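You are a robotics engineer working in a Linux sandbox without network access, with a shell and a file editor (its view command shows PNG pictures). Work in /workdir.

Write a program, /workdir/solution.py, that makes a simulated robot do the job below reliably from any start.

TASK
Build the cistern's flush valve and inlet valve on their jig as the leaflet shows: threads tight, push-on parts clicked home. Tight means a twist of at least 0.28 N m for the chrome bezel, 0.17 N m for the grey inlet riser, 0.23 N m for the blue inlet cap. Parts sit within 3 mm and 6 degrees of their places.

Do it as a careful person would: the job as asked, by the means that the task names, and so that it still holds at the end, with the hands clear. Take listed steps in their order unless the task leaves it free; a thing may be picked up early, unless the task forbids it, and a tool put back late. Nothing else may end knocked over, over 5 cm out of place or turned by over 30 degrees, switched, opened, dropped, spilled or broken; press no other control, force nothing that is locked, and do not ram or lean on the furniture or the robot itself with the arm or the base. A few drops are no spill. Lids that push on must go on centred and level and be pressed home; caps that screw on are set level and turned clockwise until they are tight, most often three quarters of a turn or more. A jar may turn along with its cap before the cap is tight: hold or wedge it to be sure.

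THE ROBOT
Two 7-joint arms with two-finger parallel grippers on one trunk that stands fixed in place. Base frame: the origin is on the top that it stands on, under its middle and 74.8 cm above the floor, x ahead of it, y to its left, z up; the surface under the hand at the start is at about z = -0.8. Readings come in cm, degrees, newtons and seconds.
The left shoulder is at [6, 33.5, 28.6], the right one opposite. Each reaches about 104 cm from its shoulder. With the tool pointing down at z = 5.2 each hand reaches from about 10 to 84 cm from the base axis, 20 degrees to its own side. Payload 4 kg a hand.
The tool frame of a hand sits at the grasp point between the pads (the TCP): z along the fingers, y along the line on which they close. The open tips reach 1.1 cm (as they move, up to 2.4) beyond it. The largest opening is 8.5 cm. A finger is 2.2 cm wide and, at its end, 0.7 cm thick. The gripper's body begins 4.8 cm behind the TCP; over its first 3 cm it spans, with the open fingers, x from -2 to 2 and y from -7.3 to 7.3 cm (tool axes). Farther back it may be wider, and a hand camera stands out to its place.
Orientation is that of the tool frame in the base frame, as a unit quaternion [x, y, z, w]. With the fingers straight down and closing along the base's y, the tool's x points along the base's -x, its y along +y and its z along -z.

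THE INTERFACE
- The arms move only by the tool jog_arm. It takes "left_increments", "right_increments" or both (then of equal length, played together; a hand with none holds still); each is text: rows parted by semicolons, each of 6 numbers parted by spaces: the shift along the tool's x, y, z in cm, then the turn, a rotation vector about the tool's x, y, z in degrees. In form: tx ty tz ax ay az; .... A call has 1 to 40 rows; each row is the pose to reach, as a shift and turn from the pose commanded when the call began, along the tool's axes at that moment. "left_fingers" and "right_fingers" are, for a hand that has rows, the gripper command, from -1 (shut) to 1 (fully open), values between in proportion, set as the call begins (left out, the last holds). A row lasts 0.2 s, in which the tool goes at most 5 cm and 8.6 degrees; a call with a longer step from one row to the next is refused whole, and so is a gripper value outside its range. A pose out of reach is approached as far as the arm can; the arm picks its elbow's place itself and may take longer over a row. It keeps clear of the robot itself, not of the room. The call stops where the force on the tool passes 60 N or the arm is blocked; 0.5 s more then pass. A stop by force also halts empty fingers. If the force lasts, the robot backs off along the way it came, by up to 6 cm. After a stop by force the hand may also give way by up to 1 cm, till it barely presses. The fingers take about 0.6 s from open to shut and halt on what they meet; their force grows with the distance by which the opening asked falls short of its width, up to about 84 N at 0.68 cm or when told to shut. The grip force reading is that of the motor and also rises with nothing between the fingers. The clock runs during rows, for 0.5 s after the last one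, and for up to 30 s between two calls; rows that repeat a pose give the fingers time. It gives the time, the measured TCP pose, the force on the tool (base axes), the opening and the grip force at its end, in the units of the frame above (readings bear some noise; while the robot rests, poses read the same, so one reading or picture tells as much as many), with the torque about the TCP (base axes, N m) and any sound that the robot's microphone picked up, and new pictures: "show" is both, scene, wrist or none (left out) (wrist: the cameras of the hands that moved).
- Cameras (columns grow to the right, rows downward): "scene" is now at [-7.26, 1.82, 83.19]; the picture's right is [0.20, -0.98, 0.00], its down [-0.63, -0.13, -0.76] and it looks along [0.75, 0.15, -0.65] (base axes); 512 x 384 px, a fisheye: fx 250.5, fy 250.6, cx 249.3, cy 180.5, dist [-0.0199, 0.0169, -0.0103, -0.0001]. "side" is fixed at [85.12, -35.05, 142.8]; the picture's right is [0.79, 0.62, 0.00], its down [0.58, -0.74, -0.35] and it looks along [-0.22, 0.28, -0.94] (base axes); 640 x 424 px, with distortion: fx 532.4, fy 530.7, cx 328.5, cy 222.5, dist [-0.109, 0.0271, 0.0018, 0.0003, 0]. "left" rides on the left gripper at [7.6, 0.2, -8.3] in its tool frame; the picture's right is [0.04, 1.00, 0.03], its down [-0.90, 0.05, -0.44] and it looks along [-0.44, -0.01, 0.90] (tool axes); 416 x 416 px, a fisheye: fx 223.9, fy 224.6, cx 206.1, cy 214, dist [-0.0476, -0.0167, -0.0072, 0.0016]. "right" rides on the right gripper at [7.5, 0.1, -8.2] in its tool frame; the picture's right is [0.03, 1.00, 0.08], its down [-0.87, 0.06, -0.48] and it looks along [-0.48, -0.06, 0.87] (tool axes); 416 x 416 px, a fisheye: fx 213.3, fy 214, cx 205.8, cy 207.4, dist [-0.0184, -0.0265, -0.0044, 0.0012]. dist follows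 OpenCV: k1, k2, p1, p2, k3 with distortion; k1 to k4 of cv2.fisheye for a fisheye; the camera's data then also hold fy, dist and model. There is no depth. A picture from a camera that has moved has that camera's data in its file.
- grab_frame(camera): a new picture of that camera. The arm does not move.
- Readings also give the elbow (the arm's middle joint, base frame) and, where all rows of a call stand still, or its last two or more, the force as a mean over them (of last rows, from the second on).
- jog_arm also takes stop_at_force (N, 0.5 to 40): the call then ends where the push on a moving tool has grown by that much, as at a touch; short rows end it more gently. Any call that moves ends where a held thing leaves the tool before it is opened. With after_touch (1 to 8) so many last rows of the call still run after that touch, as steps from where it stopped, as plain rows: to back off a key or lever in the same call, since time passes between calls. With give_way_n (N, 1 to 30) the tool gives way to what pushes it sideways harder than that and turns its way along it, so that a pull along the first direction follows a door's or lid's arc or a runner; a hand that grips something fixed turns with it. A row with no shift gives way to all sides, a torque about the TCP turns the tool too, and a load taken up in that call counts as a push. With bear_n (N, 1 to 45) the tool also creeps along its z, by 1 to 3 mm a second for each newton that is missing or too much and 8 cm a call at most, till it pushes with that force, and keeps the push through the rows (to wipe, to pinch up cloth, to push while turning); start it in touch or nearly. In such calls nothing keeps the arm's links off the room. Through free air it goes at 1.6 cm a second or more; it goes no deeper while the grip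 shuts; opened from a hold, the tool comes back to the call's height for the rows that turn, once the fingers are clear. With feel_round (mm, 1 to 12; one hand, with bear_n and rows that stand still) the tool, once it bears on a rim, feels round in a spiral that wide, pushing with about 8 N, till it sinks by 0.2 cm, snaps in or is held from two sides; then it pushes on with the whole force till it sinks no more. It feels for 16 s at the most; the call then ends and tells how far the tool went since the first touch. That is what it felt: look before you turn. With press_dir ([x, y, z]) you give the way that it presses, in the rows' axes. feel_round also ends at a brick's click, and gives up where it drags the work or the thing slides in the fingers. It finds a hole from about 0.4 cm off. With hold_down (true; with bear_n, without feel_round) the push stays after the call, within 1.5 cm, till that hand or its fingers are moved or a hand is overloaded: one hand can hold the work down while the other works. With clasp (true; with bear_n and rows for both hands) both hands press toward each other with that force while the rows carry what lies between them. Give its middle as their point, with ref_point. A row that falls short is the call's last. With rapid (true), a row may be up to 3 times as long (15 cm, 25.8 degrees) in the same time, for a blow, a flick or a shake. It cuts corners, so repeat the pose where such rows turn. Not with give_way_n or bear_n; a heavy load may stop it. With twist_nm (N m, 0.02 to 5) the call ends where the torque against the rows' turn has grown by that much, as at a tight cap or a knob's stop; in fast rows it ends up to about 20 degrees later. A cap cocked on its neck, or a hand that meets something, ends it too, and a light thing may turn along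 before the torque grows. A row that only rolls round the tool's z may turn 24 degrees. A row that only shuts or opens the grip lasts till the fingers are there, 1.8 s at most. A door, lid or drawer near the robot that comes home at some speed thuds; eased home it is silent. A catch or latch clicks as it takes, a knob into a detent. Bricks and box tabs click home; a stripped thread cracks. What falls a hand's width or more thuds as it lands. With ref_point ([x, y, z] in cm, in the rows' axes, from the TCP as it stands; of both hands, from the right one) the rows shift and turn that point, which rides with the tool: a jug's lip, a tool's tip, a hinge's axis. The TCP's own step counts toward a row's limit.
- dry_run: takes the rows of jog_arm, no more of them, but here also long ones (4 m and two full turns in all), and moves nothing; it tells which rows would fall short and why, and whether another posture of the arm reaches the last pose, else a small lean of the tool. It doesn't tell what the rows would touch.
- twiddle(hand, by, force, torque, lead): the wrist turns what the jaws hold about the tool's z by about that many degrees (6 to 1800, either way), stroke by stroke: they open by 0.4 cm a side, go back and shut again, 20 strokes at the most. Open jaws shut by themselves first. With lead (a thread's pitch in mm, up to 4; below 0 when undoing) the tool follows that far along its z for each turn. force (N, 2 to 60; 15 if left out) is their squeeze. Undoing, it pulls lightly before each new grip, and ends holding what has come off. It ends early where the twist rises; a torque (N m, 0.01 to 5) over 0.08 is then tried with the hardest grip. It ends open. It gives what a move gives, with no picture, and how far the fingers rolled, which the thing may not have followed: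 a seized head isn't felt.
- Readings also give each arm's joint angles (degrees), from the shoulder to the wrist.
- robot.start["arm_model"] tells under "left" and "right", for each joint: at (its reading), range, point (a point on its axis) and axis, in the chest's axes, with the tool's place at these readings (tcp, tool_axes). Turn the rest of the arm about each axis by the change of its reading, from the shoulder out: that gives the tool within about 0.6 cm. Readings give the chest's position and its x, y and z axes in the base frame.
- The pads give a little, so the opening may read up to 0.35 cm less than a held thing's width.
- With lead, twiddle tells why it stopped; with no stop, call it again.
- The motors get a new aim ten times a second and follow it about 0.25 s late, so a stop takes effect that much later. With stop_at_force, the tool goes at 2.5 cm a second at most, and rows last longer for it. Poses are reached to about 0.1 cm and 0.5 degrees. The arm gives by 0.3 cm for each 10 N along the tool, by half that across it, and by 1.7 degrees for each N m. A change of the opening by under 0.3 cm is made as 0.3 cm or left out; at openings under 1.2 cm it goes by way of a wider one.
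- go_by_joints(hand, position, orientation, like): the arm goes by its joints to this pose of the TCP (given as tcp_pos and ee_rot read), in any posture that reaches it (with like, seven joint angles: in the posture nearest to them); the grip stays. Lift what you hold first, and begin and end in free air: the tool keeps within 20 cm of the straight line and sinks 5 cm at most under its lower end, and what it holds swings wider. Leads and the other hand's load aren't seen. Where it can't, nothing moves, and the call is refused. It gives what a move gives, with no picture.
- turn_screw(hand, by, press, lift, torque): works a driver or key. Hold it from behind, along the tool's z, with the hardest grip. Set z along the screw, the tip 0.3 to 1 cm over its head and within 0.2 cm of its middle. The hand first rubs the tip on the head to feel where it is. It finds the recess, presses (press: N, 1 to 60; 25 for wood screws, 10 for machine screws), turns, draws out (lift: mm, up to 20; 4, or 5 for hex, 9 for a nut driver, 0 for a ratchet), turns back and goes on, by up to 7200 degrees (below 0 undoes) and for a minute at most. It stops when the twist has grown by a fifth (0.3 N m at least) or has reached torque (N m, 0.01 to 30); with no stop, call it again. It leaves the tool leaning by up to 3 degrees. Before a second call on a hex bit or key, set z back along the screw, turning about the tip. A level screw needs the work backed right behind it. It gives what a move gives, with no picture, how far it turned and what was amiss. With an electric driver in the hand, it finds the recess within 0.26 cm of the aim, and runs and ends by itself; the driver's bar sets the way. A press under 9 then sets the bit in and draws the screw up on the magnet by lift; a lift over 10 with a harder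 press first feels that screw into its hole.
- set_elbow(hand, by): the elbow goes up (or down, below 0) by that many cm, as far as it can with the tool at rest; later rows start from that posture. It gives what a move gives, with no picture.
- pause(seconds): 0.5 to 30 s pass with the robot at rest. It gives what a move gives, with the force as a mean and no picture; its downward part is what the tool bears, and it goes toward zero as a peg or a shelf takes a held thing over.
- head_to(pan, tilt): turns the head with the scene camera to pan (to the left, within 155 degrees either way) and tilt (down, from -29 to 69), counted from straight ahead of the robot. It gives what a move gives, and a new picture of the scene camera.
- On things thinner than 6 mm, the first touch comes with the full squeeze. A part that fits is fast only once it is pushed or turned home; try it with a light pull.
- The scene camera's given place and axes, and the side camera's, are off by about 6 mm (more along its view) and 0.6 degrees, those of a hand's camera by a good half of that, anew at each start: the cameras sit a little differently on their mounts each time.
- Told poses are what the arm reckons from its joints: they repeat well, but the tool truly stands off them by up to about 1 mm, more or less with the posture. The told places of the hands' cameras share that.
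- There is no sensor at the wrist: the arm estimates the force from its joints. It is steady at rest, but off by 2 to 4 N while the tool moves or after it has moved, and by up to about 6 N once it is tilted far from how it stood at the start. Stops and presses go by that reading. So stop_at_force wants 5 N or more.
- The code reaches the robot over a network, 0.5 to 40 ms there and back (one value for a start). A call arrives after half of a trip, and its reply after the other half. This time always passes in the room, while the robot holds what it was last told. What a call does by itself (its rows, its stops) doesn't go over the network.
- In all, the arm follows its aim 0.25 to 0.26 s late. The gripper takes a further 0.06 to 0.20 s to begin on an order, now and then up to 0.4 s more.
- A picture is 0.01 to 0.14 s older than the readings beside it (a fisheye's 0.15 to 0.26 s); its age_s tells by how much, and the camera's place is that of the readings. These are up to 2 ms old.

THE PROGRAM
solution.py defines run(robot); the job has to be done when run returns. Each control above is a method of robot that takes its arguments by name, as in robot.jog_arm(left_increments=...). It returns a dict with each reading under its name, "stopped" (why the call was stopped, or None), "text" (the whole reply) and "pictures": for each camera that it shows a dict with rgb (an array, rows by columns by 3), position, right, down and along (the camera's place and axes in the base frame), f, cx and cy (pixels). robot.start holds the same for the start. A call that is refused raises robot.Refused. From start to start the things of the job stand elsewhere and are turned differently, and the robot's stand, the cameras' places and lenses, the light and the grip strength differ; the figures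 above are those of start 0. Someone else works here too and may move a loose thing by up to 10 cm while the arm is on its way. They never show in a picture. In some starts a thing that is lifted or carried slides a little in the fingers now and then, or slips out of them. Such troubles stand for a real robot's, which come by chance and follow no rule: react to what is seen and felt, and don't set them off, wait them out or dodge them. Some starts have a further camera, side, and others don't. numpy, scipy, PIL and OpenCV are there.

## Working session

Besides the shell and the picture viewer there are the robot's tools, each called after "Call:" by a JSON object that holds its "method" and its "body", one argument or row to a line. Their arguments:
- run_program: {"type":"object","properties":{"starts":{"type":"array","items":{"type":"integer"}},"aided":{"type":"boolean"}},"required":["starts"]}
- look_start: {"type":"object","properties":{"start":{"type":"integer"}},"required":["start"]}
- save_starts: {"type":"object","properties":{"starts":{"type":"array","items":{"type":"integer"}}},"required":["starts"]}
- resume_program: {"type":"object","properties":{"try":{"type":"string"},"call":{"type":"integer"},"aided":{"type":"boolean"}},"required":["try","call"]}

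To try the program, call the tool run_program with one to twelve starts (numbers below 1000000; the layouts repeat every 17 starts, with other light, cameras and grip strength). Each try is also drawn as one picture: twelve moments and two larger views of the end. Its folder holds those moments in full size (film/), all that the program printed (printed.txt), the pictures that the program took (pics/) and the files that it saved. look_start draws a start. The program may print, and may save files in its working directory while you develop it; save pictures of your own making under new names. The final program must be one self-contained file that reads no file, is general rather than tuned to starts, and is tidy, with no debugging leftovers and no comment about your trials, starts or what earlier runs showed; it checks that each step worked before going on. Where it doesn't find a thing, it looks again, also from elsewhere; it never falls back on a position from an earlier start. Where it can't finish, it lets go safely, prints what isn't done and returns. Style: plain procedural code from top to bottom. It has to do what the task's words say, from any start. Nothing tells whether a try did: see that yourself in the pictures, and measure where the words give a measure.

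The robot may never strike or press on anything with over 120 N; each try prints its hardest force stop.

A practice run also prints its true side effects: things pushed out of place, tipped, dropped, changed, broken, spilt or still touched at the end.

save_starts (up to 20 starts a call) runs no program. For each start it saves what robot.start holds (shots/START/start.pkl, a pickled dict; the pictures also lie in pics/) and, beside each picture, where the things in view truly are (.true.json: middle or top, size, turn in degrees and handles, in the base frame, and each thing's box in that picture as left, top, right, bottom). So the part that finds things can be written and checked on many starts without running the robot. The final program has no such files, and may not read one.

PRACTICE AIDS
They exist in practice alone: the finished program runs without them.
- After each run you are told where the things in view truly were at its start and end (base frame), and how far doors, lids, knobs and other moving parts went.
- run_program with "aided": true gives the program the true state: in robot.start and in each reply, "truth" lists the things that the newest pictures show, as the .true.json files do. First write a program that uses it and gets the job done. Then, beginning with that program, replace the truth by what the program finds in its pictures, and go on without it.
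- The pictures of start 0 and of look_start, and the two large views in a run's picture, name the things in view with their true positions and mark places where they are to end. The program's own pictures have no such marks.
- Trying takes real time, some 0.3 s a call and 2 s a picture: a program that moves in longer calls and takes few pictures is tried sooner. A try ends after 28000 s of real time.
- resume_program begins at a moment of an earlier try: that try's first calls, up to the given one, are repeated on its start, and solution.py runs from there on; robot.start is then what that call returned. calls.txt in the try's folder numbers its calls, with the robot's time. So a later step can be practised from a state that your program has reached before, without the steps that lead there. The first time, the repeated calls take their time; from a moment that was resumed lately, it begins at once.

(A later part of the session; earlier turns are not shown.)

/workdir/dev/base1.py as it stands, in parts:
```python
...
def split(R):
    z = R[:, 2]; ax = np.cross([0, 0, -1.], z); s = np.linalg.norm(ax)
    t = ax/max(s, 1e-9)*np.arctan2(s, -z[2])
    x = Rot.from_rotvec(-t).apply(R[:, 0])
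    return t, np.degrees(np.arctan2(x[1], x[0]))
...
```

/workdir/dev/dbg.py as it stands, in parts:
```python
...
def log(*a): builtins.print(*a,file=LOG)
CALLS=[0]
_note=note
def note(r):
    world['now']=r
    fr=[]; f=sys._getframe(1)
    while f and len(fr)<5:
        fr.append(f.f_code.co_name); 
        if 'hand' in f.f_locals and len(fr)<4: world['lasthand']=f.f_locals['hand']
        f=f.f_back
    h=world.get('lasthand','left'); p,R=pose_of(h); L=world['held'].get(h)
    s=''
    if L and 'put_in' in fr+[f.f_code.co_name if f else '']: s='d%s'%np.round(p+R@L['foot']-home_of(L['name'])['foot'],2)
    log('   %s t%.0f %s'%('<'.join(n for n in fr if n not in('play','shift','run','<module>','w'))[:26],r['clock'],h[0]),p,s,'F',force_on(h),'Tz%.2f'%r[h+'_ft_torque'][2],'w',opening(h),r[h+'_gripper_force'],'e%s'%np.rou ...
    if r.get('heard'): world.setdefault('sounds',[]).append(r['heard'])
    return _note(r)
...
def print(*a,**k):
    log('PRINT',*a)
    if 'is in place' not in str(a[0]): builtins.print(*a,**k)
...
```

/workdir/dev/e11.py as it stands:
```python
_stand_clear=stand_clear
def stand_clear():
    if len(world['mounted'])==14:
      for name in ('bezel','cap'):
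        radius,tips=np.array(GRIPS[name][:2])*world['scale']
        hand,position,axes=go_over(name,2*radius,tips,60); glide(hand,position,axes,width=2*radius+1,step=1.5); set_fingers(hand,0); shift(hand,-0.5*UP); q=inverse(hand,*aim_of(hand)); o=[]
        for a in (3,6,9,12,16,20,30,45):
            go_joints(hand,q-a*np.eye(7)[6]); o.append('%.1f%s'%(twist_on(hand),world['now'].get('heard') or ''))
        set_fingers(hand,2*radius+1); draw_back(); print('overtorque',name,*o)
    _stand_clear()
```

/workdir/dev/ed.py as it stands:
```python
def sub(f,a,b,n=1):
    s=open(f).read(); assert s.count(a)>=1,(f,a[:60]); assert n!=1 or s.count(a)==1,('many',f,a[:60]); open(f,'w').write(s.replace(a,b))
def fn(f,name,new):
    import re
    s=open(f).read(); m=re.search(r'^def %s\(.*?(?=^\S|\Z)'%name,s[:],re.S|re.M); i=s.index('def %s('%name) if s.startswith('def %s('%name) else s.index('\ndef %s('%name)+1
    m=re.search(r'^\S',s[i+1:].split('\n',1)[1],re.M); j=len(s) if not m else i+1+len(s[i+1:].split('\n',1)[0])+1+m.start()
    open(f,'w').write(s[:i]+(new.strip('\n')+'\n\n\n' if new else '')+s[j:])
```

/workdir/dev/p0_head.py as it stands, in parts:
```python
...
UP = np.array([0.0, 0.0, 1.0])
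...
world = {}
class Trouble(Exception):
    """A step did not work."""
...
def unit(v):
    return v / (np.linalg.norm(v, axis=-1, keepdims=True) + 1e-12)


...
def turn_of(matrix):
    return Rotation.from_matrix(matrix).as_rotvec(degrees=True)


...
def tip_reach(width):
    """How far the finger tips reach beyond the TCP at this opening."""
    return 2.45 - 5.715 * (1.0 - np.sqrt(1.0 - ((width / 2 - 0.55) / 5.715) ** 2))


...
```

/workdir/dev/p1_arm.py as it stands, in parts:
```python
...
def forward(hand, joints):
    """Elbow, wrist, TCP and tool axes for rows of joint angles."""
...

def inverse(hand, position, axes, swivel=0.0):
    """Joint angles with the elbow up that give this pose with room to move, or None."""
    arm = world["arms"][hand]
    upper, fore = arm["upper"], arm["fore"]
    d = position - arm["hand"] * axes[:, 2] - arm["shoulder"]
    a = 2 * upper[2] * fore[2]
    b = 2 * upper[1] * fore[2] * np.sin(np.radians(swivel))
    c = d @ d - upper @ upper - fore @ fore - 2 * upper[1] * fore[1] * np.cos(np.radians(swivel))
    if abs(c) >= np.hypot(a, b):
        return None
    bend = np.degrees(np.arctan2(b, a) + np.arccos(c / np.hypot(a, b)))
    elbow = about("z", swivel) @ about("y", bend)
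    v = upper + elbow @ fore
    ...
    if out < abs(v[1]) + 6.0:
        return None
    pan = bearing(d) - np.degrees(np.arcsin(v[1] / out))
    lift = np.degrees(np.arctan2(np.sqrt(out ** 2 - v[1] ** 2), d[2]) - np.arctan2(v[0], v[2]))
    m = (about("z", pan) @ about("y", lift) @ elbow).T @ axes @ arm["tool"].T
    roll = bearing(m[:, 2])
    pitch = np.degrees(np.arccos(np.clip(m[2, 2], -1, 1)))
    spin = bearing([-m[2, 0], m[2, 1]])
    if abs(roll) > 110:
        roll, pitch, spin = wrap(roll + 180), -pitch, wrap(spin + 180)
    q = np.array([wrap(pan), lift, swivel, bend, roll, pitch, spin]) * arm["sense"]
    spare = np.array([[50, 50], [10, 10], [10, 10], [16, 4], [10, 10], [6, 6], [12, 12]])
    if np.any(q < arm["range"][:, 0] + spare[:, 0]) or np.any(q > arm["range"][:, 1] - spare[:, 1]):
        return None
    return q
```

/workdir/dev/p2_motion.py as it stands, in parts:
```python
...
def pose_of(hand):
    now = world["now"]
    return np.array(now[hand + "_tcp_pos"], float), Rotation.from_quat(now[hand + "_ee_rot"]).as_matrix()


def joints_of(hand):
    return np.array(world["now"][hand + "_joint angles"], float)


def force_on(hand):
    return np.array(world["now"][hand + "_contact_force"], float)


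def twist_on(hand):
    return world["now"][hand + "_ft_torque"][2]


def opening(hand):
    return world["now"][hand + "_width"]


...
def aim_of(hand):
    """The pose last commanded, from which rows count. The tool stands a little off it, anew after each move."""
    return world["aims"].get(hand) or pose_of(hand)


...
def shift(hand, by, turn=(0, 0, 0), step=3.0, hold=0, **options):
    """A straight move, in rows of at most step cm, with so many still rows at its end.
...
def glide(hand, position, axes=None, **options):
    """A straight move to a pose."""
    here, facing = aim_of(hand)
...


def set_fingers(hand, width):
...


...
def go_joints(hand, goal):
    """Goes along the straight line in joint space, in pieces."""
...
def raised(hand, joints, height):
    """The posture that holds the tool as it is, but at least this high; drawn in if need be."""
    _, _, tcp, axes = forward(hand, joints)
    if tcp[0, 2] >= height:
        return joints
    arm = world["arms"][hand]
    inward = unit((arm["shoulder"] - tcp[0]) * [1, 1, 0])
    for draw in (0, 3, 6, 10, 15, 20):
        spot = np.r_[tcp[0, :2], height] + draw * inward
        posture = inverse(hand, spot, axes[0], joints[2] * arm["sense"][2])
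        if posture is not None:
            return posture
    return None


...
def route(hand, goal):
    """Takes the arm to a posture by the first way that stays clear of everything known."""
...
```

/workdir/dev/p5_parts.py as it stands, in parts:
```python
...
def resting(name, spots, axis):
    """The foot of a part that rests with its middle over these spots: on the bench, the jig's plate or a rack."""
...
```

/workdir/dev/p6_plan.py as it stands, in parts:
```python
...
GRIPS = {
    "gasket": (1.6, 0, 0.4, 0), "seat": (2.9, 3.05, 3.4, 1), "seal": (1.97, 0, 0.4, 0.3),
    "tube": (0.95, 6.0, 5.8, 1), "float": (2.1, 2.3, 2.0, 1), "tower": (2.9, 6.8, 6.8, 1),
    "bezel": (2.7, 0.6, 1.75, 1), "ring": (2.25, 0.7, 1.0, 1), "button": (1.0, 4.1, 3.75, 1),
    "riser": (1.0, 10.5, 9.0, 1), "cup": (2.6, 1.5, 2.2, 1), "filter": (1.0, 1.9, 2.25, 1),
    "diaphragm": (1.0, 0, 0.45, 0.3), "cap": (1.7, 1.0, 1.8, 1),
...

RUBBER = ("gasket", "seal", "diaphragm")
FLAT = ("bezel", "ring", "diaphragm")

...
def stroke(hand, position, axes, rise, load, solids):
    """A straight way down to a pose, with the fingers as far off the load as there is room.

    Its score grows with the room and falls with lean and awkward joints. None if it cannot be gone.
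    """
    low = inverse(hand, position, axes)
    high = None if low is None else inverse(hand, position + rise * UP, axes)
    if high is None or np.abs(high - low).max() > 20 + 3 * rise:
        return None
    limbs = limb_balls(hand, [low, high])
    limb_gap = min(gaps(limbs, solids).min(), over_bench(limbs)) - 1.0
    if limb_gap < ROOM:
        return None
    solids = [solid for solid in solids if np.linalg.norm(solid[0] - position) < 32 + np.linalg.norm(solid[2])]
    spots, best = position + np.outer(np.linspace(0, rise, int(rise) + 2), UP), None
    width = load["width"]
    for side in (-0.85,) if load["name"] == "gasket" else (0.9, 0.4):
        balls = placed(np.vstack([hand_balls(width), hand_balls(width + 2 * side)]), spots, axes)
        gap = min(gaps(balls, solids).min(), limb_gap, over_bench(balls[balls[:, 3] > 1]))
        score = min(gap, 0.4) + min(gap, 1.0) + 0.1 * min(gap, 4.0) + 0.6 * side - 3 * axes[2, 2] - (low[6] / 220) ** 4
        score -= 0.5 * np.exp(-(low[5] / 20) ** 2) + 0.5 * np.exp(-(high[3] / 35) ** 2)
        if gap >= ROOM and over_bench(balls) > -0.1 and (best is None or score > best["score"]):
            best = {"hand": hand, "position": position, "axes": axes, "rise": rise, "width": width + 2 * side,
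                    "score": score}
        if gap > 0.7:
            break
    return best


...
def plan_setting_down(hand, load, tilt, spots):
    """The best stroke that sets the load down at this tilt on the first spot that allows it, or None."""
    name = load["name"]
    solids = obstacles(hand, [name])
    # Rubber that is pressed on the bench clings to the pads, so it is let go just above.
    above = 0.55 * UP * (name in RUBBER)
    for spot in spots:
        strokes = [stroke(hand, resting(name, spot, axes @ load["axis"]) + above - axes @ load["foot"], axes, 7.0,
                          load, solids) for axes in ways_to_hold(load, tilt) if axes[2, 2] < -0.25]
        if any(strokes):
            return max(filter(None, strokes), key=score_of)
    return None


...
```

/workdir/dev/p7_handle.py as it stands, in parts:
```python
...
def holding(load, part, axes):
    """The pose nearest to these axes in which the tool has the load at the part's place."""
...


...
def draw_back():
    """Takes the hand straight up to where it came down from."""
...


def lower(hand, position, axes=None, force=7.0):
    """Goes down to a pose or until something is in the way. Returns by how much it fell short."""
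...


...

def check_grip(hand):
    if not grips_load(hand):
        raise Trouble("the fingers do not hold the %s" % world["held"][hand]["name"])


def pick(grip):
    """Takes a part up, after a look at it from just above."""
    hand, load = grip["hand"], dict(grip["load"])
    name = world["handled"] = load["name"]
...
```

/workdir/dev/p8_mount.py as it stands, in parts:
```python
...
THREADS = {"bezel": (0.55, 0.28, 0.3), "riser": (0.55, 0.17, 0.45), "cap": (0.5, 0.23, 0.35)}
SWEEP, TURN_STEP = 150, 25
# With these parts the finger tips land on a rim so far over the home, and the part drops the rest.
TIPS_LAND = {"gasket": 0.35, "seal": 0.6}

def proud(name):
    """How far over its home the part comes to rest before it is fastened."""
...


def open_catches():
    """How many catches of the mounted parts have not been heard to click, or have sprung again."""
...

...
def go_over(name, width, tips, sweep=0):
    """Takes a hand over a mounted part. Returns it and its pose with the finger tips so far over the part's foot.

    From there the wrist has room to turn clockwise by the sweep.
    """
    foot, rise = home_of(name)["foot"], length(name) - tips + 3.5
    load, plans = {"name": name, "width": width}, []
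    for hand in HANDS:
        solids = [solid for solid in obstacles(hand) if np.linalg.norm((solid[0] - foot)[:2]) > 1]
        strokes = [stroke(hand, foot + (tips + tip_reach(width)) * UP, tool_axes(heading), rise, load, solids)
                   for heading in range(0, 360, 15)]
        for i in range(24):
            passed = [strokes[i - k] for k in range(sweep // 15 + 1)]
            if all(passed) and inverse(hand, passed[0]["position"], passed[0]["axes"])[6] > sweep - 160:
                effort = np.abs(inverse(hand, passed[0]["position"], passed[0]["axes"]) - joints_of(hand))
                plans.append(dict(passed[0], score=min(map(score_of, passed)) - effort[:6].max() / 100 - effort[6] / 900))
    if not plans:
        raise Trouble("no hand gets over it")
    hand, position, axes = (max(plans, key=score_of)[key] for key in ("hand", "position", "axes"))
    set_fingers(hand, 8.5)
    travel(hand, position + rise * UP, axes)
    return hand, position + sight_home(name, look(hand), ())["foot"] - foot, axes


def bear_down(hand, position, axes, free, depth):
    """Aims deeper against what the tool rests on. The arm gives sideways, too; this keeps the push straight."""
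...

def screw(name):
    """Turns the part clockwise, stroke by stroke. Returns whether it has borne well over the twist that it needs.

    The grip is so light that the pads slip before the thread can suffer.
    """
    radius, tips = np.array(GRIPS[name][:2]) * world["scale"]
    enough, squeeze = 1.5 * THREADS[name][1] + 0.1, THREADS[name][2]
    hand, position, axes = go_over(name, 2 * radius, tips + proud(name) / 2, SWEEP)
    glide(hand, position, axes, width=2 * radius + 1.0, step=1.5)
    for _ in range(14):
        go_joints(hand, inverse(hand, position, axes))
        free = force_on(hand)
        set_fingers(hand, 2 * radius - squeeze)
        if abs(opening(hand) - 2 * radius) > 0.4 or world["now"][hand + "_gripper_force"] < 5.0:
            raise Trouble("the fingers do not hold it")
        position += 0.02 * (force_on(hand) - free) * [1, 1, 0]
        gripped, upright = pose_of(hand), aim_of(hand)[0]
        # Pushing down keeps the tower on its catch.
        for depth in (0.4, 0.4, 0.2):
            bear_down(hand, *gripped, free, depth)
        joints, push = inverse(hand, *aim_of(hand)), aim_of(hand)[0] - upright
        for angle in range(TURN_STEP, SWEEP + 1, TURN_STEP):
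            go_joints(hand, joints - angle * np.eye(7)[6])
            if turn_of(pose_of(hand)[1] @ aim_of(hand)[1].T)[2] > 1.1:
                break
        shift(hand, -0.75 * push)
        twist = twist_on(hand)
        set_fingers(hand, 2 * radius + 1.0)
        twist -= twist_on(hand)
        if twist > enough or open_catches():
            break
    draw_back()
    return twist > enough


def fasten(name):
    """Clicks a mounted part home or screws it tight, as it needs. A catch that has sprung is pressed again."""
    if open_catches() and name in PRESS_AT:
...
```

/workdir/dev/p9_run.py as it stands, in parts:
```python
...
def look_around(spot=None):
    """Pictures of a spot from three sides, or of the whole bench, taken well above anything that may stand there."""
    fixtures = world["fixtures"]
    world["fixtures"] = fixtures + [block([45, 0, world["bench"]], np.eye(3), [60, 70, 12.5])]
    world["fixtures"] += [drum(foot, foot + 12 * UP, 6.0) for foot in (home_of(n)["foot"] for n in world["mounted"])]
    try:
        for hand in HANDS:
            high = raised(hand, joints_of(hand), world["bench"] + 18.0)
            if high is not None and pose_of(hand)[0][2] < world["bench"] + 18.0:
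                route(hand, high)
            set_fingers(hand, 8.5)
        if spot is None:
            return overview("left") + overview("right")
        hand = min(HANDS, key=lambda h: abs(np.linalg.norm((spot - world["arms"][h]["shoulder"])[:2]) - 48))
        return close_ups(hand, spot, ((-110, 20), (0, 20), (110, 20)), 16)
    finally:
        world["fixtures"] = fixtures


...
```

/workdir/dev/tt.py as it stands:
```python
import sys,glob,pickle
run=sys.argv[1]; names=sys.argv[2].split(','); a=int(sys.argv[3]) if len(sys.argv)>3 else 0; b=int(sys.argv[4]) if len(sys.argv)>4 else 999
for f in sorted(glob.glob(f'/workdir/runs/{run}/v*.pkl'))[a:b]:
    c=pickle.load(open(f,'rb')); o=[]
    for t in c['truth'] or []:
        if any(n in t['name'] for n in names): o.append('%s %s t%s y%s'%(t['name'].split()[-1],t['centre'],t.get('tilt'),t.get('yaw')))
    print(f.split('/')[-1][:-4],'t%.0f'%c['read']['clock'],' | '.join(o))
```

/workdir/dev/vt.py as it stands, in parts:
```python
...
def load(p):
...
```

View /tmp/t.png

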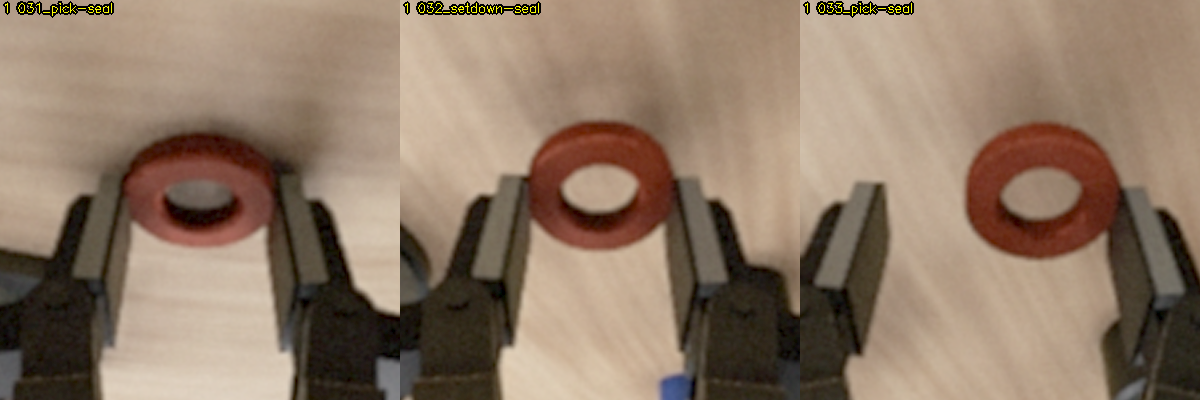

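```bash
cd /workdir/dev; python3 - <<'E'
from ed import *
fn('p8_mount.py','screw','''
def screw(name):
    """Turns the part clockwise, stroke by stroke. Returns whether it has borne well over the twist that it needs.

    The grip is so light that the pads slip before the thread can suffer. It grows while they slip too early.
    """
    radius, tips = np.array(GRIPS[name][:2]) * world["scale"]
    enough, squeeze = 1.5 * THREADS[name][1] + 0.1, THREADS[name][2]
    hand, position, axes = go_over(name, 2 * radius, tips + proud(name) / 2, SWEEP)
    clockwise = world["arms"][hand]["sense"] * np.eye(7)[6]
    glide(hand, position, axes, width=2 * radius + 1.0, step=1.5)
    for count in range(15):
        go_joints(hand, inverse(hand, position, axes))
        free = force_on(hand)
        set_fingers(hand, 2 * radius - squeeze)
        if abs(opening(hand) - 2 * radius) > 0.4 or world["now"][hand + "_gripper_force"] < 5.0:
            raise Trouble("the fingers do not hold it")
        position += 0.02 * (force_on(hand) - free) * [1, 1, 0]
        gripped = pose_of(hand)
        # A push is kept up until the fingers open, for a pull would draw the tower off its catch.
        for depth in (0.3, 0.25):
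            bear_down(hand, *gripped, free, depth)
        joints = inverse(hand, *aim_of(hand))
        for angle in range(TURN_STEP, SWEEP + 1, TURN_STEP):
            go_joints(hand, joints + angle * clockwise)
            if turn_of(pose_of(hand)[1] @ aim_of(hand)[1].T)[2] > 1.1:
                break
        shift(hand, 0.4 * (pose_of(hand)[0] - aim_of(hand)[0]))
        twist = twist_on(hand)
        set_fingers(hand, 2 * radius + 1.0)
        twist -= twist_on(hand)
        if twist > enough or open_catches():
            break
        squeeze += 0.07 * (twist > 0.15 or count > 9)
    draw_back()
    return twist > enough
''')
sub('p8_mount.py','''            if all(passed) and inverse(hand, passed[0]["position"], passed[0]["axes"])[6] > sweep - 160:
                effort = np.abs(inverse(hand, passed[0]["position"], passed[0]["axes"]) - joints_of(hand))
''','''            if all(passed) and passed[0]["joints"][6] * world["arms"][hand]["sense"][6] < 160 - sweep:
                effort = np.abs(passed[0]["joints"] - joints_of(hand))
''')
sub('p6_plan.py','''"width": width + 2 * side,
                    "score": score}''','''"width": width + 2 * side,
                    "joints": low, "score": score}''')
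sub('p1_arm.py','''def inverse(hand, position, axes, swivel=0.0):
    """Joint angles with the elbow up that give this pose with room to move, or None."""
    arm = world["arms"][hand]
    upper, fore = arm["upper"], arm["fore"]
''','''def inverse(hand, position, axes, like=np.zeros(7)):
    """Joint angles that give this pose with room to move, the elbow up and the arm rolled like this. Or None."""
    arm = world["arms"][hand]
    upper, fore = arm["upper"], arm["fore"]
    swivel, usual_roll = (like * arm["sense"])[[2, 4]]
''')
sub('p1_arm.py','if abs(roll) > 110:','if abs(roll - usual_roll) > 110:')
sub('p2_motion.py','''    arm = world["arms"][hand]
    inward = unit((arm["shoulder"] - tcp[0]) * [1, 1, 0])
    for draw in (0, 3, 6, 10, 15, 20):
        spot = np.r_[tcp[0, :2], height] + draw * inward
        posture = inverse(hand, spot, axes[0], joints[2] * arm["sense"][2])
''','''    inward = unit((world["arms"][hand]["shoulder"] - tcp[0]) * [1, 1, 0])
    for draw in (0, 3, 6, 10, 15, 20):
        posture = inverse(hand, np.r_[tcp[0, :2], height] + draw * inward, axes[0], joints)
''')
sub('p6_plan.py','"button": (1.0, 4.1, 3.75, 1)','"button": (1.0, 3.4, 3.75, 1)')
sub('p8_mount.py','TIPS_LAND = {"gasket": 0.35, "seal": 0.6}','TIPS_LAND = {"gasket": 0.35, "seal": 0.6, "button": 0.65}')
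E
grep -n "inverse(" p*.py | cut -c1-140; python3 tt.py 026_start3 diaphragm 50 | head -30; cat t_plan.py
```

```text
p1_arm.py:35:def inverse(hand, position, axes, like=np.zeros(7)):
p2_motion.py:219:        posture = inverse(hand, np.r_[tcp[0, :2], height] + draw * inward, axes[0], joints)
p2_motion.py:230:    middles = [inverse(hand, np.array([x, side * y, z]), tool_axes(0)) for x, y, z in ((42, 0, 40), (32, 8, 28))]
p2_motion.py:263:    goal = inverse(hand, position, axes)
p4_room.py:199:            posture = inverse(hand, position, axes)
p6_plan.py:78:    low = inverse(hand, position, axes)
p6_plan.py:79:    high = None if low is None else inverse(hand, position + rise * UP, axes)
p8_mount.py:160:        go_joints(hand, inverse(hand, position, axes))
p8_mount.py:170:        joints = inverse(hand, *aim_of(hand))
v050_closeups-diaphragm t1540 diaphragm [45.0, -11.6, 0.6] t90 y157.0
v051_pick-diaphragm t1564 diaphragm [45.0, -11.6, 0.6] t90 y157.0
v052_pick-diaphragm t1569 diaphragm [45.0, -11.7, 0.6] t90 y157.0
v053_setdown-diaphragm t1581 diaphragm [16.9, -0.1, 2.6] t90 y165.0
v054_pick-diaphragm t1592 diaphragm [17.1, 0.6, 0.6] t90 y165.0
v055_closeups-diaphragm t1607 diaphragm [17.1, 0.6, 0.6] t90 y165.0
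v056_closeups-diaphragm t1616 diaphragm [17.1, 0.6, 0.6] t90 y165.0
v057_closeups-diaphragm t1625 diaphragm [17.1, 0.6, 0.6] t90 y165.0
v058_pick-diaphragm t1642 diaphragm [17.1, 0.6, 0.6] t90 y165.0
v059_pick-diaphragm t1648 diaphragm [17.2, 0.6, 0.6] t90 y166.0
v060_setdown-diaphragm t1652 diaphragm [16.9, -0.2, 2.7] t90 y165.0
v061_pick-diaphragm t1663 diaphragm [16.9, -0.1, 0.6] t90 y164.0
v062_pick-diaphragm t1668 diaphragm [17.0, -0.1, 0.6] t90 y165.0
v063_setdown-diaphragm t1672 diaphragm [16.9, -0.2, 2.6] t90 y164.0
v064_pick-diaphragm t1683 diaphragm [16.9, -0.1, 0.6] t90 y164.0
v065_pick-diaphragm t1688 diaphragm [17.0, -0.1, 0.6] t90 y164.0
v066_setdown-diaphragm t1693 diaphragm [17.0, -0.1, 2.6] t90 y165.0
v067_pick-diaphragm t1705 diaphragm [17.1, 0.6, 0.6] t90 y165.0
v068_pick-diaphragm t1710 diaphragm [17.2, 0.6, 0.6] t90 y167.0
v069_setdown-diaphragm t1715 diaphragm [17.0, -0.1, 2.6] t90 y165.0
v070_pick-diaphragm t1726 diaphragm [17.1, 0.7, 0.6] t90 y165.0
v071_pick-diaphragm t1731 diaphragm [17.2, 0.7, 0.6] t90 y165.0
v072_setdown-diaphragm t1736 diaphragm [16.9, -0.1, 2.6] t90 y165.0
v073_pick-diaphragm t1747 diaphragm [17.8, 0.4, 0.6] t90 y165.0
v074_closeups-diaphragm t1766 diaphragm [17.8, 0.4, 0.6] t90 y165.0
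v075_closeups-diaphragm t1775 diaphragm [17.8, 0.4, 0.6] t90 y165.0
v076_closeups-diaphragm t1785 diaphragm [17.8, 0.4, 0.6] t90 y165.0
v077_pick-diaphragm t1806 diaphragm [17.8, 0.4, 0.6] t90 y165.0
v078_closeups-diaphragm t1822 diaphragm [17.8, 0.4, 0.6] t90 y165.0
v079_closeups-diaphragm t1832 diaphragm [17.8, 0.4, 0.6] t90 y165.0
exec(open('/workdir/dev/off.py').read())
PARK=[0.0, -12.0, 0.0, 70.0, 0.0, 95.0, 0.0]
for i in list(R10)[int(sys.argv[1])::2]:
    reset(); world.update(pickle.load(open('/workdir/dev/wp%d.pkl'%i,'rb'))); world['mounted']=[]
    world['now']=dict(world['now']); world['now']['left_joint angles']=world['now']['right_joint angles']=PARK
    t=time.time(); o=['hem:%s'%[n for n in HOMES if gets_hemmed_in(n)]]
    for n in HOMES:
        on=parts_on(n); g=plan_direct(n); s=n[:3]+(str(on) if on else '')
        if g: s+=' %s%.1f'%(g['hand'][0],g['score']-6)
        else:
            g=plan_transfer(n)
            s+=' T(%s l%d t%d %.1f)'%(g['hand'][0],np.degrees(np.arcsin(g['axes'][2,0])),g['tilt'],g['score']-6) if g else ' ***NONE'
        o.append(s); world['parts'][n]=home_of(n); world['mounted'].append(n)
    print(i,' | '.join(o),'%.0fs'%(time.time()-t),flush=True)
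```

```bash
cd /workdir/dev; export OMP_NUM_THREADS=1 OPENBLAS_NUM_THREADS=1; (python3 t_plan.py 0 > /tmp/a0 2>&1 & python3 t_plan.py 1 > /tmp/a1 2>&1; wait); cat /tmp/a0 /tmp/a1 | sort -n | python3 -c "
import sys
for l in sys.stdin:
    p=l.strip().split(' | '); print(p[0],' | '.join(x for x in p[1:] if ('T(' in x or 'NONE' in x or '[' in x) ))
"
```

```text
0 hem:[] gas T(r l-14 t0 2.1) | tow T(r l24 t0 0.8) | bez T(l l45 t0 2.3) | but T(l l-14 t90 2.8) | ris T(l l14 t0 4.3) | dia T(r l-14 t0 4.0) | cap T(l l14 t0 4.0) 13s
1 hem:[] sea T(r l-14 t0 4.2) | tow T(l l-14 t0 1.1)
2 hem:[] flo T(r l-14 t0 3.9) | tow T(l l-35 t0 2.4) | bez T(r l24 t0 3.4)
4 hem:[] tow T(l l-21 t0 1.1) | bez T(r l25 t0 3.5)
5 hem:[] sea T(r l14 t0 4.0) | flo T(r l24 t0 3.6) | tow T(l l-24 t0 2.5) | dia T(l l-14 t0 3.9)
7 hem:[] tow T(r l-35 t0 2.4) | rin T(l l14 t0 4.1) | ris T(l l14 t0 4.4) | fil T(l l14 t0 3.9) | dia T(r l-25 t0 3.5) | cap T(l l25 t0 3.6) 10s
8 hem:[] tow T(l l-25 t0 2.6) | rin T(l l14 t0 4.0) | ris T(l l14 t0 4.1) | fil T(r l14 t0 3.7) | dia T(r l14 t0 3.7)
10 hem:[] tub T(r l14 t0 4.2) | flo ***NONE | tow T(l l45 t0 2.7) | bez T(l l-14 t0 4.0) | but T(l l-14 t0 4.3)
13 hem:[] flo T(l l-14 t0 4.0) | tow T(l l-35 t0 2.0) | bez T(r l14 t0 4.0) | fil T(l l-24 t0 2.5)
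14 hem:[] flo T(l l-14 t0 4.1) | tow T(r l-35 t0 2.6) | ris T(r l14 t0 4.2)
15 hem:['filter'] gas['button'] l1.2 | tow T(l l-29 t0 0.8) | fil ***NONE | cap T(l l-14 t0 4.2) 12s
16 hem:[] gas T(l l-14 t0 1.8) | tow T(l l-35 t0 2.4)
```

```bash
cd /workdir/dev; python3 - <<'E'
from ed import *
sub('p6_plan.py','''    # Rubber that is pressed on the bench clings to the pads, so it is let go just above.
    above = 0.55 * UP * (name in RUBBER)
''','')
sub('p6_plan.py','''resting(name, spot, axes @ load["axis"]) + above - axes @ load["foot"], axes, 7.0,
                          load, solids) for axes''','''resting(name, spot, axes @ load["axis"]) - axes @ load["foot"], axes, 7.0, load, solids)
                   for axes''')
sub('p6_plan.py','''RUBBER = ("gasket", "seal", "diaphragm")
''','''LIMP = ("gasket", "seal")
RUBBER = LIMP + ("diaphragm",)
''')
sub('p7_handle.py','''    check_grip(hand)
    position, axes = holding(load, place, down["axes"])
    glide(hand, position + 0.7 * UP, axes)
    lower(hand, position - 0.1 * UP, axes, 5.0)
''','''    check_grip(hand)
    if name in LIMP:
        # A limp ring clings to a pad's edge, unless the upright fingers' tips go down past it to the bench.
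        load.update(axis=-UP, foot=np.r_[load["foot"][:2], tip_reach(opening(hand)) - 0.1])
    position, axes = holding(load, place, down["axes"])
    glide(hand, position + 0.9 * UP, axes)
    lower(hand, position - 0.1 * UP, axes, 5.0)
''')
sub('p9_run.py','''            if high is not None and pose_of(hand)[0][2] < world["bench"] + 18.0:
                route(hand, high)
''','''            if high is not None and pose_of(hand)[0][2] < world["bench"] + 18.0:
                glide(hand, forward(hand, high)[2][0])
''')
sub('dbg.py',"    if r.get('heard'): world","    if r['clock']>LIMIT[0]: raise RuntimeError('dev time limit')\n    if r.get('heard'): world")
sub('dbg.py',"CALLS=[0]","LIMIT=[2700]")
E
sh mk.sh dbg.py e11.py
```

```text
built 1979
```

Call:
{"method": "run_program", "body": {
  "starts": [1,4,5,14,0,7],
  "aided": true
}}

```text
start 1: the program ran to its end; ended at 2277 s after 1577 calls; force stops 0; side effects: cw bezel was turned back after it was tightened; picture: runs/030_start1/film.png
truly, at the start (base frame, cm): black base gasket middle [38.3, -13.7, -0.4]; red flush seal middle [16.2, 26.5, -0.4]; white overflow tube middle [21.9, 10.9, 4.1], turned -35.0 degrees; blue float middle [30.4, 25.8, 0.9], turned -93.0 degrees; green centre button middle [43.8, 1.0, 1.5], turned 151.0 degrees; black float cup middle [17.2, -6.6, 1.1], turned 90.0 degrees; yellow inlet filter middle [26.2, -32.0, 0.7], turned 76.0 degrees; orange diaphragm middle [25.0, -20.6, -0.4], turned 47.0 degrees; grey valve seat middle [45.3, 28.1, 1.3], turned -49.0 degrees; white valve tower middle [28.5, 41.2, 1.9], turned -47.0 degrees; chrome bezel middle [45.4, 39.2, 0.2], turned 86.0 degrees; teal ring button middle [32.1, -22.1, -0.1], turned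 90.0 degrees; grey inlet riser middle [42.4, -27.4, 7.2], turned -86.0 degrees; blue inlet cap middle [13.8, -18.6, 0.7], turned 144.0 degrees; leaflet middle [60.0, -12.4, 12.9], turned -90.0 degrees
truly, at the end (base frame, cm): black base gasket middle [30.3, -1.7, 2.7]; red flush seal middle [30.2, -1.7, 4.4]; white overflow tube middle [30.3, -1.6, 8.1], turned -63.0 degrees; blue float middle [30.4, -1.6, 6.8], turned -82.0 degrees; green centre button middle [30.2, -1.7, 15.2], turned -161.0 degrees; black float cup middle [30.8, -10.6, 8.9], turned 104.0 degrees; yellow inlet filter middle [30.9, -10.5, 13.3], turned 97.0 degrees; orange diaphragm middle [30.9, -10.6, 14.7], turned 39.0 degrees; grey valve seat middle [30.3, -1.7, 2.5], turned -154.0 degrees; white valve tower middle [30.3, -1.7, 9.4], turned -4.0 degrees; chrome bezel middle [30.3, -1.7, 14.8], turned -147.0 degrees; teal ring button middle [30.3, -1.7, 15.9], turned 136.0 degrees; grey inlet riser middle [30.8, -10.6, 7.3], turned -108.0 degrees; blue inlet cap middle [30.8, -10.6, 14.0], turned -88.0 degrees
At the seal: the seal is not where it was.
At the cap: it is not tight yet.
overtorque bezel -0.2 -0.1 -0.1 -0.1 -0.1 0.0 0.2 -0.1
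overtorque cap -0.3 -0.2 -0.3 -0.2 -0.2 -0.2 0.1 -0.1

start 4: the program ran to its end; ended at 2042 s after 1411 calls; force stops 0; side effects: cw bezel was turned back after it was tightened; picture: runs/030_start4/film.png
truly, at the start (base frame, cm): black base gasket middle [41.1, -25.6, 0.1]; red flush seal middle [55.8, -18.9, 0.1]; white overflow tube middle [47.7, -24.5, 4.8], turned 7.0 degrees; blue float middle [66.6, 3.0, 1.5], turned -180.0 degrees; green centre button middle [58.4, -8.3, 2.2], turned -15.0 degrees; black float cup middle [23.8, -1.4, 1.7], turned -108.0 degrees; yellow inlet filter middle [30.4, -7.2, 1.3], turned -89.0 degrees; orange diaphragm middle [20.0, -28.6, 0.1], turned 151.0 degrees; grey valve seat middle [69.1, -11.4, 1.9], turned 135.0 degrees; white valve tower middle [48.0, -1.0, 2.6], turned 73.0 degrees; chrome bezel middle [88.3, -21.1, 0.8], turned 37.0 degrees; teal ring button middle [33.8, 3.2, 0.4], turned -177.0 degrees; grey inlet riser middle [19.0, -16.7, 8.2], turned 167.0 degrees; blue inlet cap middle [16.1, -5.4, 1.3], turned 72.0 degrees; leaflet middle [45.0, -41.4, 12.6], turned 168.0 degrees
truly, at the end (base frame, cm): black base gasket middle [47.1, -12.3, 3.5]; red flush seal middle [47.2, -12.2, 5.2]; white overflow tube middle [47.2, -12.3, 9.1], turned 5.0 degrees; blue float middle [47.2, -12.4, 7.7], turned 134.0 degrees; green centre button middle [47.2, -12.2, 16.7], turned -4.0 degrees; black float cup middle [38.1, -10.2, 10.0], turned -26.0 degrees; yellow inlet filter middle [37.9, -10.2, 14.7], turned -111.0 degrees; orange diaphragm middle [38.0, -10.2, 16.1], turned 153.0 degrees; grey valve seat middle [47.2, -12.3, 3.2], turned -170.0 degrees; white valve tower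 middle [47.1, -12.2, 10.5], turned 62.0 degrees; chrome bezel middle [47.1, -12.2, 16.2], turned -51.0 degrees; teal ring button middle [47.1, -12.2, 17.5], turned -152.0 degrees; grey inlet riser middle [38.0, -10.2, 8.3], turned 119.0 degrees; blue inlet cap middle [38.0, -10.2, 15.4], turned -65.0 degrees
At the bezel: the bezel slipped out of the fingers.
overtorque bezel -0.4 -0.3 -0.2 -0.1 -0.1 -0.1 -0.1 0.0
overtorque cap -0.1 -0.2 -0.2 -0.0 -0.1 0.1 0.1 0.1

start 5: the program ran to its end; ended at 1524 s after 1117 calls; force stops 0; side effects: none; picture: runs/030_start5/film.png
truly, at the start (base frame, cm): black base gasket middle [66.5, 0.8, -0.1]; red flush seal middle [54.0, -24.7, -0.1]; white overflow tube middle [71.5, -18.0, 4.6], turned -35.0 degrees; blue float middle [84.0, -4.0, 1.2], turned -142.0 degrees; green centre button middle [34.0, -19.8, 1.9], turned 64.0 degrees; black float cup middle [18.6, -0.6, 1.4], turned 173.0 degrees; yellow inlet filter middle [19.9, 5.4, 1.1], turned 122.0 degrees; orange diaphragm middle [4.5, -9.6, -0.1], turned 178.0 degrees; grey valve seat middle [81.6, -14.5, 1.6], turned -111.0 degrees; white valve tower middle [55.2, 4.7, 2.3], turned 108.0 degrees; chrome bezel middle [62.0, -16.5, 0.6], turned -64.0 degrees; teal ring button middle [44.6, 2.2, 0.2], turned 173.0 degrees; grey inlet riser middle [21.5, -19.1, 7.9], turned 169.0 degrees; blue inlet cap middle [34.2, -0.6, 1.1], turned 37.0 degrees; leaflet middle [43.1, -39.7, 13.8], turned 174.0 degrees
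truly, at the end (base frame, cm): black base gasket middle [49.4, -13.7, 3.2]; red flush seal middle [49.4, -13.5, 4.9]; white overflow tube middle [49.5, -13.7, 8.8], turned -39.0 degrees; blue float middle [49.5, -13.6, 7.4], turned -49.0 degrees; green centre button middle [49.4, -13.6, 16.2], turned 152.0 degrees; black float cup middle [40.3, -12.0, 9.7], turned -143.0 degrees; orange diaphragm middle [40.4, -12.0, 15.8], turned 116.0 degrees; grey valve seat middle [49.4, -13.7, 2.9], turned -147.0 degrees; white valve tower middle [49.4, -13.6, 10.2], turned 147.0 degrees; chrome bezel middle [49.4, -13.6, 15.7], turned 160.0 degrees; teal ring button middle [49.4, -13.6, 17.0], turned 163.0 degrees; grey inlet riser middle [40.3, -12.0, 7.9], turned 139.0 degrees; blue inlet cap middle [34.2, -0.6, 1.1], turned 37.0 degrees
At the diaphragm: it does not sit as it should.
At the diaphragm: there is no clear way for the right arm.
At the diaphragm: there is no clear way for the right arm.
At the diaphragm: there is no clear way for the right arm.
At the diaphragm: there is no clear way for the right arm.
At the diaphragm: there is no clear way for the right arm.
At the diaphragm: there is no clear way for the right arm.
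At the diaphragm: there is no clear way for the right arm.
Stopped: no way was found to deal with the diaphragm. Not done: diaphragm, cap.

start 14: the program ran to its end; ended at 2279 s after 1767 calls; force stops 0; side effects: none; picture: runs/030_start14/film.png
truly, at the start (base frame, cm): black base gasket middle [34.3, -23.6, -0.4]; red flush seal middle [43.2, 2.9, -0.4]; white overflow tube middle [18.8, -6.7, 4.4], turned 127.0 degrees; blue float middle [10.4, -4.7, 1.0], turned 142.0 degrees; green centre button middle [37.3, -0.9, 1.7], turned -136.0 degrees; black float cup middle [45.6, -16.8, 1.2], turned -84.0 degrees; yellow inlet filter middle [55.0, -26.8, 0.9], turned -84.0 degrees; orange diaphragm middle [53.1, -19.3, -0.3], turned 73.0 degrees; grey valve seat middle [38.9, -15.1, 1.4], turned 115.0 degrees; white valve tower middle [19.5, 19.3, 2.1], turned -179.0 degrees; chrome bezel middle [17.9, 0.5, 0.3], turned -16.0 degrees; teal ring button middle [60.2, -15.9, 0.0], turned -101.0 degrees; grey inlet riser middle [72.4, -4.0, 7.7], turned -14.0 degrees; blue inlet cap middle [67.8, -17.0, 0.9], turned -9.0 degrees; leaflet middle [62.6, 17.8, 11.6], turned -18.0 degrees
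truly, at the end (base frame, cm): black base gasket middle [44.2, -7.4, 3.0]; red flush seal middle [44.2, -7.5, 4.7]; white overflow tube middle [44.1, -7.5, 8.6], turned 159.0 degrees; blue float middle [44.0, -7.5, 7.2], turned 172.0 degrees; green centre button middle [44.2, -7.5, 16.1], turned 163.0 degrees; black float cup middle [53.2, -9.9, 9.5], turned 100.0 degrees; yellow inlet filter middle [53.2, -9.9, 14.0], turned -80.0 degrees; orange diaphragm middle [53.3, -9.9, 15.5], turned 45.0 degrees; grey valve seat middle [44.2, -7.6, 2.7], turned 65.0 degrees; white valve tower middle [44.2, -7.5, 10.0], turned -108.0 degrees; chrome bezel middle [44.2, -7.5, 15.6], turned -148.0 degrees; teal ring button middle [44.2, -7.5, 16.8], turned -31.0 degrees; grey inlet riser middle [53.2, -9.9, 7.7], turned 16.0 degrees; blue inlet cap middle [53.2, -9.9, 14.8], turned -174.0 degrees
At the float: the float is not where it was.
At the tower: the fingers do not hold the tower.
At the tower: it does not go in.
At the cup: it does not go in.
overtorque bezel 1.2 2.3 2.0 1.6 2.1 2.7 1.8 2.8
overtorque cap 0.9 0.9 1.0 1.1 1.0 1.1 1.2 1.0

start 0: the program ran to its end; ended at 1000 s after 723 calls; force stops 0; side effects: cw half button is still touched; picture: runs/030_start0/film.png
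truly, at the start (base frame, cm): black base gasket middle [36.0, -11.6, -0.5]; red flush seal middle [46.4, 11.6, -0.5]; white overflow tube middle [37.0, 3.8, 4.2], turned -126.0 degrees; blue float middle [20.7, -8.1, 0.9], turned 81.0 degrees; green centre button middle [63.5, 12.8, 0.1], turned -71.0 degrees; black float cup middle [69.4, 12.6, 1.1], turned -52.0 degrees; yellow inlet filter middle [62.4, -7.1, 0.8], turned 159.0 degrees; orange diaphragm middle [76.2, -6.3, -0.4], turned 134.0 degrees; grey valve seat middle [47.5, -6.6, 1.3], turned -80.0 degrees; white valve tower middle [15.6, 8.8, 2.0], turned 21.0 degrees; chrome bezel middle [96.5, 20.6, 0.2], turned 35.0 degrees; teal ring button middle [52.8, -14.4, -0.1], turned -126.0 degrees; grey inlet riser middle [79.1, 17.9, 7.5], turned 4.0 degrees; blue inlet cap middle [77.9, 4.1, 0.8], turned 86.0 degrees; leaflet middle [59.6, 33.1, 12.4], turned 10.0 degrees
truly, at the end (base frame, cm): black base gasket middle [53.5, 5.5, 2.8]; red flush seal middle [53.6, 5.5, 4.5]; white overflow tube middle [53.6, 5.6, 8.4], turned -117.0 degrees; blue float middle [53.5, 5.6, 7.0], turned 123.0 degrees; green centre button middle [63.6, 12.8, 5.1], turned -71.0 degrees; black float cup middle [69.4, 12.6, 1.1], turned -52.0 degrees; yellow inlet filter middle [62.4, -7.1, 0.8], turned 159.0 degrees; orange diaphragm middle [76.2, -6.3, -0.4], turned 134.0 degrees; grey valve seat middle [53.5, 5.6, 2.6], turned -70.0 degrees; white valve tower middle [53.5, 5.5, 9.8], turned -32.0 degrees; chrome bezel middle [53.5, 5.5, 15.3], turned 60.0 degrees; teal ring button middle [53.5, 5.5, 16.6], turned -101.0 degrees; grey inlet riser middle [79.1, 17.9, 7.5], turned 4.0 degrees; blue inlet cap middle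 [77.9, 4.1, 0.8], turned 86.0 degrees; leaflet middle [59.6, 33.1, 12.4], turned 10.0 degrees
At the gasket: the gasket is not where it was.
At the button: there is no clear way for the right arm.
At the button: there is no clear way for the right arm.
At the button: there is no clear way for the right arm.
At the button: there is no clear way for the right arm.
At the button: there is no clear way for the right arm.
At the button: there is no clear way for the right arm.
At the button: there is no clear way for the right arm.
At the button: there is no clear way for the right arm.
Stopped: no way was found to deal with the button. Not done: button, riser, cup, filter, diaphragm, cap.
The arms are not parked: there is no clear way for the right arm.

start 7: the program ran to its end; ended at 1178 s after 905 calls; force stops 0; side effects: none; picture: runs/030_start7/film.png
truly, at the start (base frame, cm): black base gasket middle [37.8, -21.1, 0.1]; red flush seal middle [58.4, 14.9, 0.1]; white overflow tube middle [23.6, -7.3, 4.7], turned -5.0 degrees; blue float middle [28.3, 28.3, 1.4], turned -5.0 degrees; green centre button middle [61.5, -0.2, 2.1], turned 109.0 degrees; black float cup middle [59.5, -10.0, 1.6], turned 84.0 degrees; yellow inlet filter middle [78.7, 25.9, 1.3], turned 1.0 degrees; orange diaphragm middle [82.4, -3.7, 0.1], turned 27.0 degrees; grey valve seat middle [42.6, 5.8, 1.8], turned 150.0 degrees; white valve tower middle [26.9, 6.5, 2.5], turned 168.0 degrees; chrome bezel middle [9.3, -11.0, 0.8], turned 171.0 degrees; teal ring button middle [72.5, -2.1, 0.4], turned -124.0 degrees; grey inlet riser middle [76.5, 19.9, 7.9], turned 5.0 degrees; blue inlet cap middle [88.2, 34.1, 1.3], turned -154.0 degrees; leaflet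 middle [53.7, 35.6, 12.5], turned 5.0 degrees
truly, at the end (base frame, cm): black base gasket middle [51.1, 7.3, 3.3]; red flush seal middle [51.0, 7.3, 5.0]; white overflow tube middle [51.1, 7.4, 8.8], turned 33.0 degrees; blue float middle [51.2, 7.4, 7.4], turned 66.0 degrees; green centre button middle [61.5, -0.2, 2.1], turned 109.0 degrees; black float cup middle [59.5, -10.0, 1.6], turned 84.0 degrees; yellow inlet filter middle [78.7, 25.9, 1.3], turned 1.0 degrees; orange diaphragm middle [82.4, -3.7, 0.1], turned 27.0 degrees; grey valve seat middle [51.0, 7.3, 3.1], turned 175.0 degrees; white valve tower middle [51.1, 7.3, 10.1], turned 47.0 degrees; chrome bezel middle [51.1, 7.3, 15.6], turned 72.0 degrees; teal ring button middle [72.5, -2.1, 0.4], turned -124.0 degrees; grey inlet riser middle [76.5, 19.9, 7.9], turned 5.0 degrees; blue inlet cap middle [88.2, 34.1, 1.3], turned -154.0 degrees
At the bezel: it is not tight yet.
At the bezel: it is not tight yet.
At the bezel: it is not tight yet.
At the bezel: it is not tight yet.
At the bezel: it is not tight yet.
At the bezel: it is not tight yet.
At the bezel: it is not tight yet.
At the bezel: it is not tight yet.
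Stopped: no way was found to deal with the bezel. Not done: bezel, ring, button, riser, cup, filter, diaphragm, cap.
```

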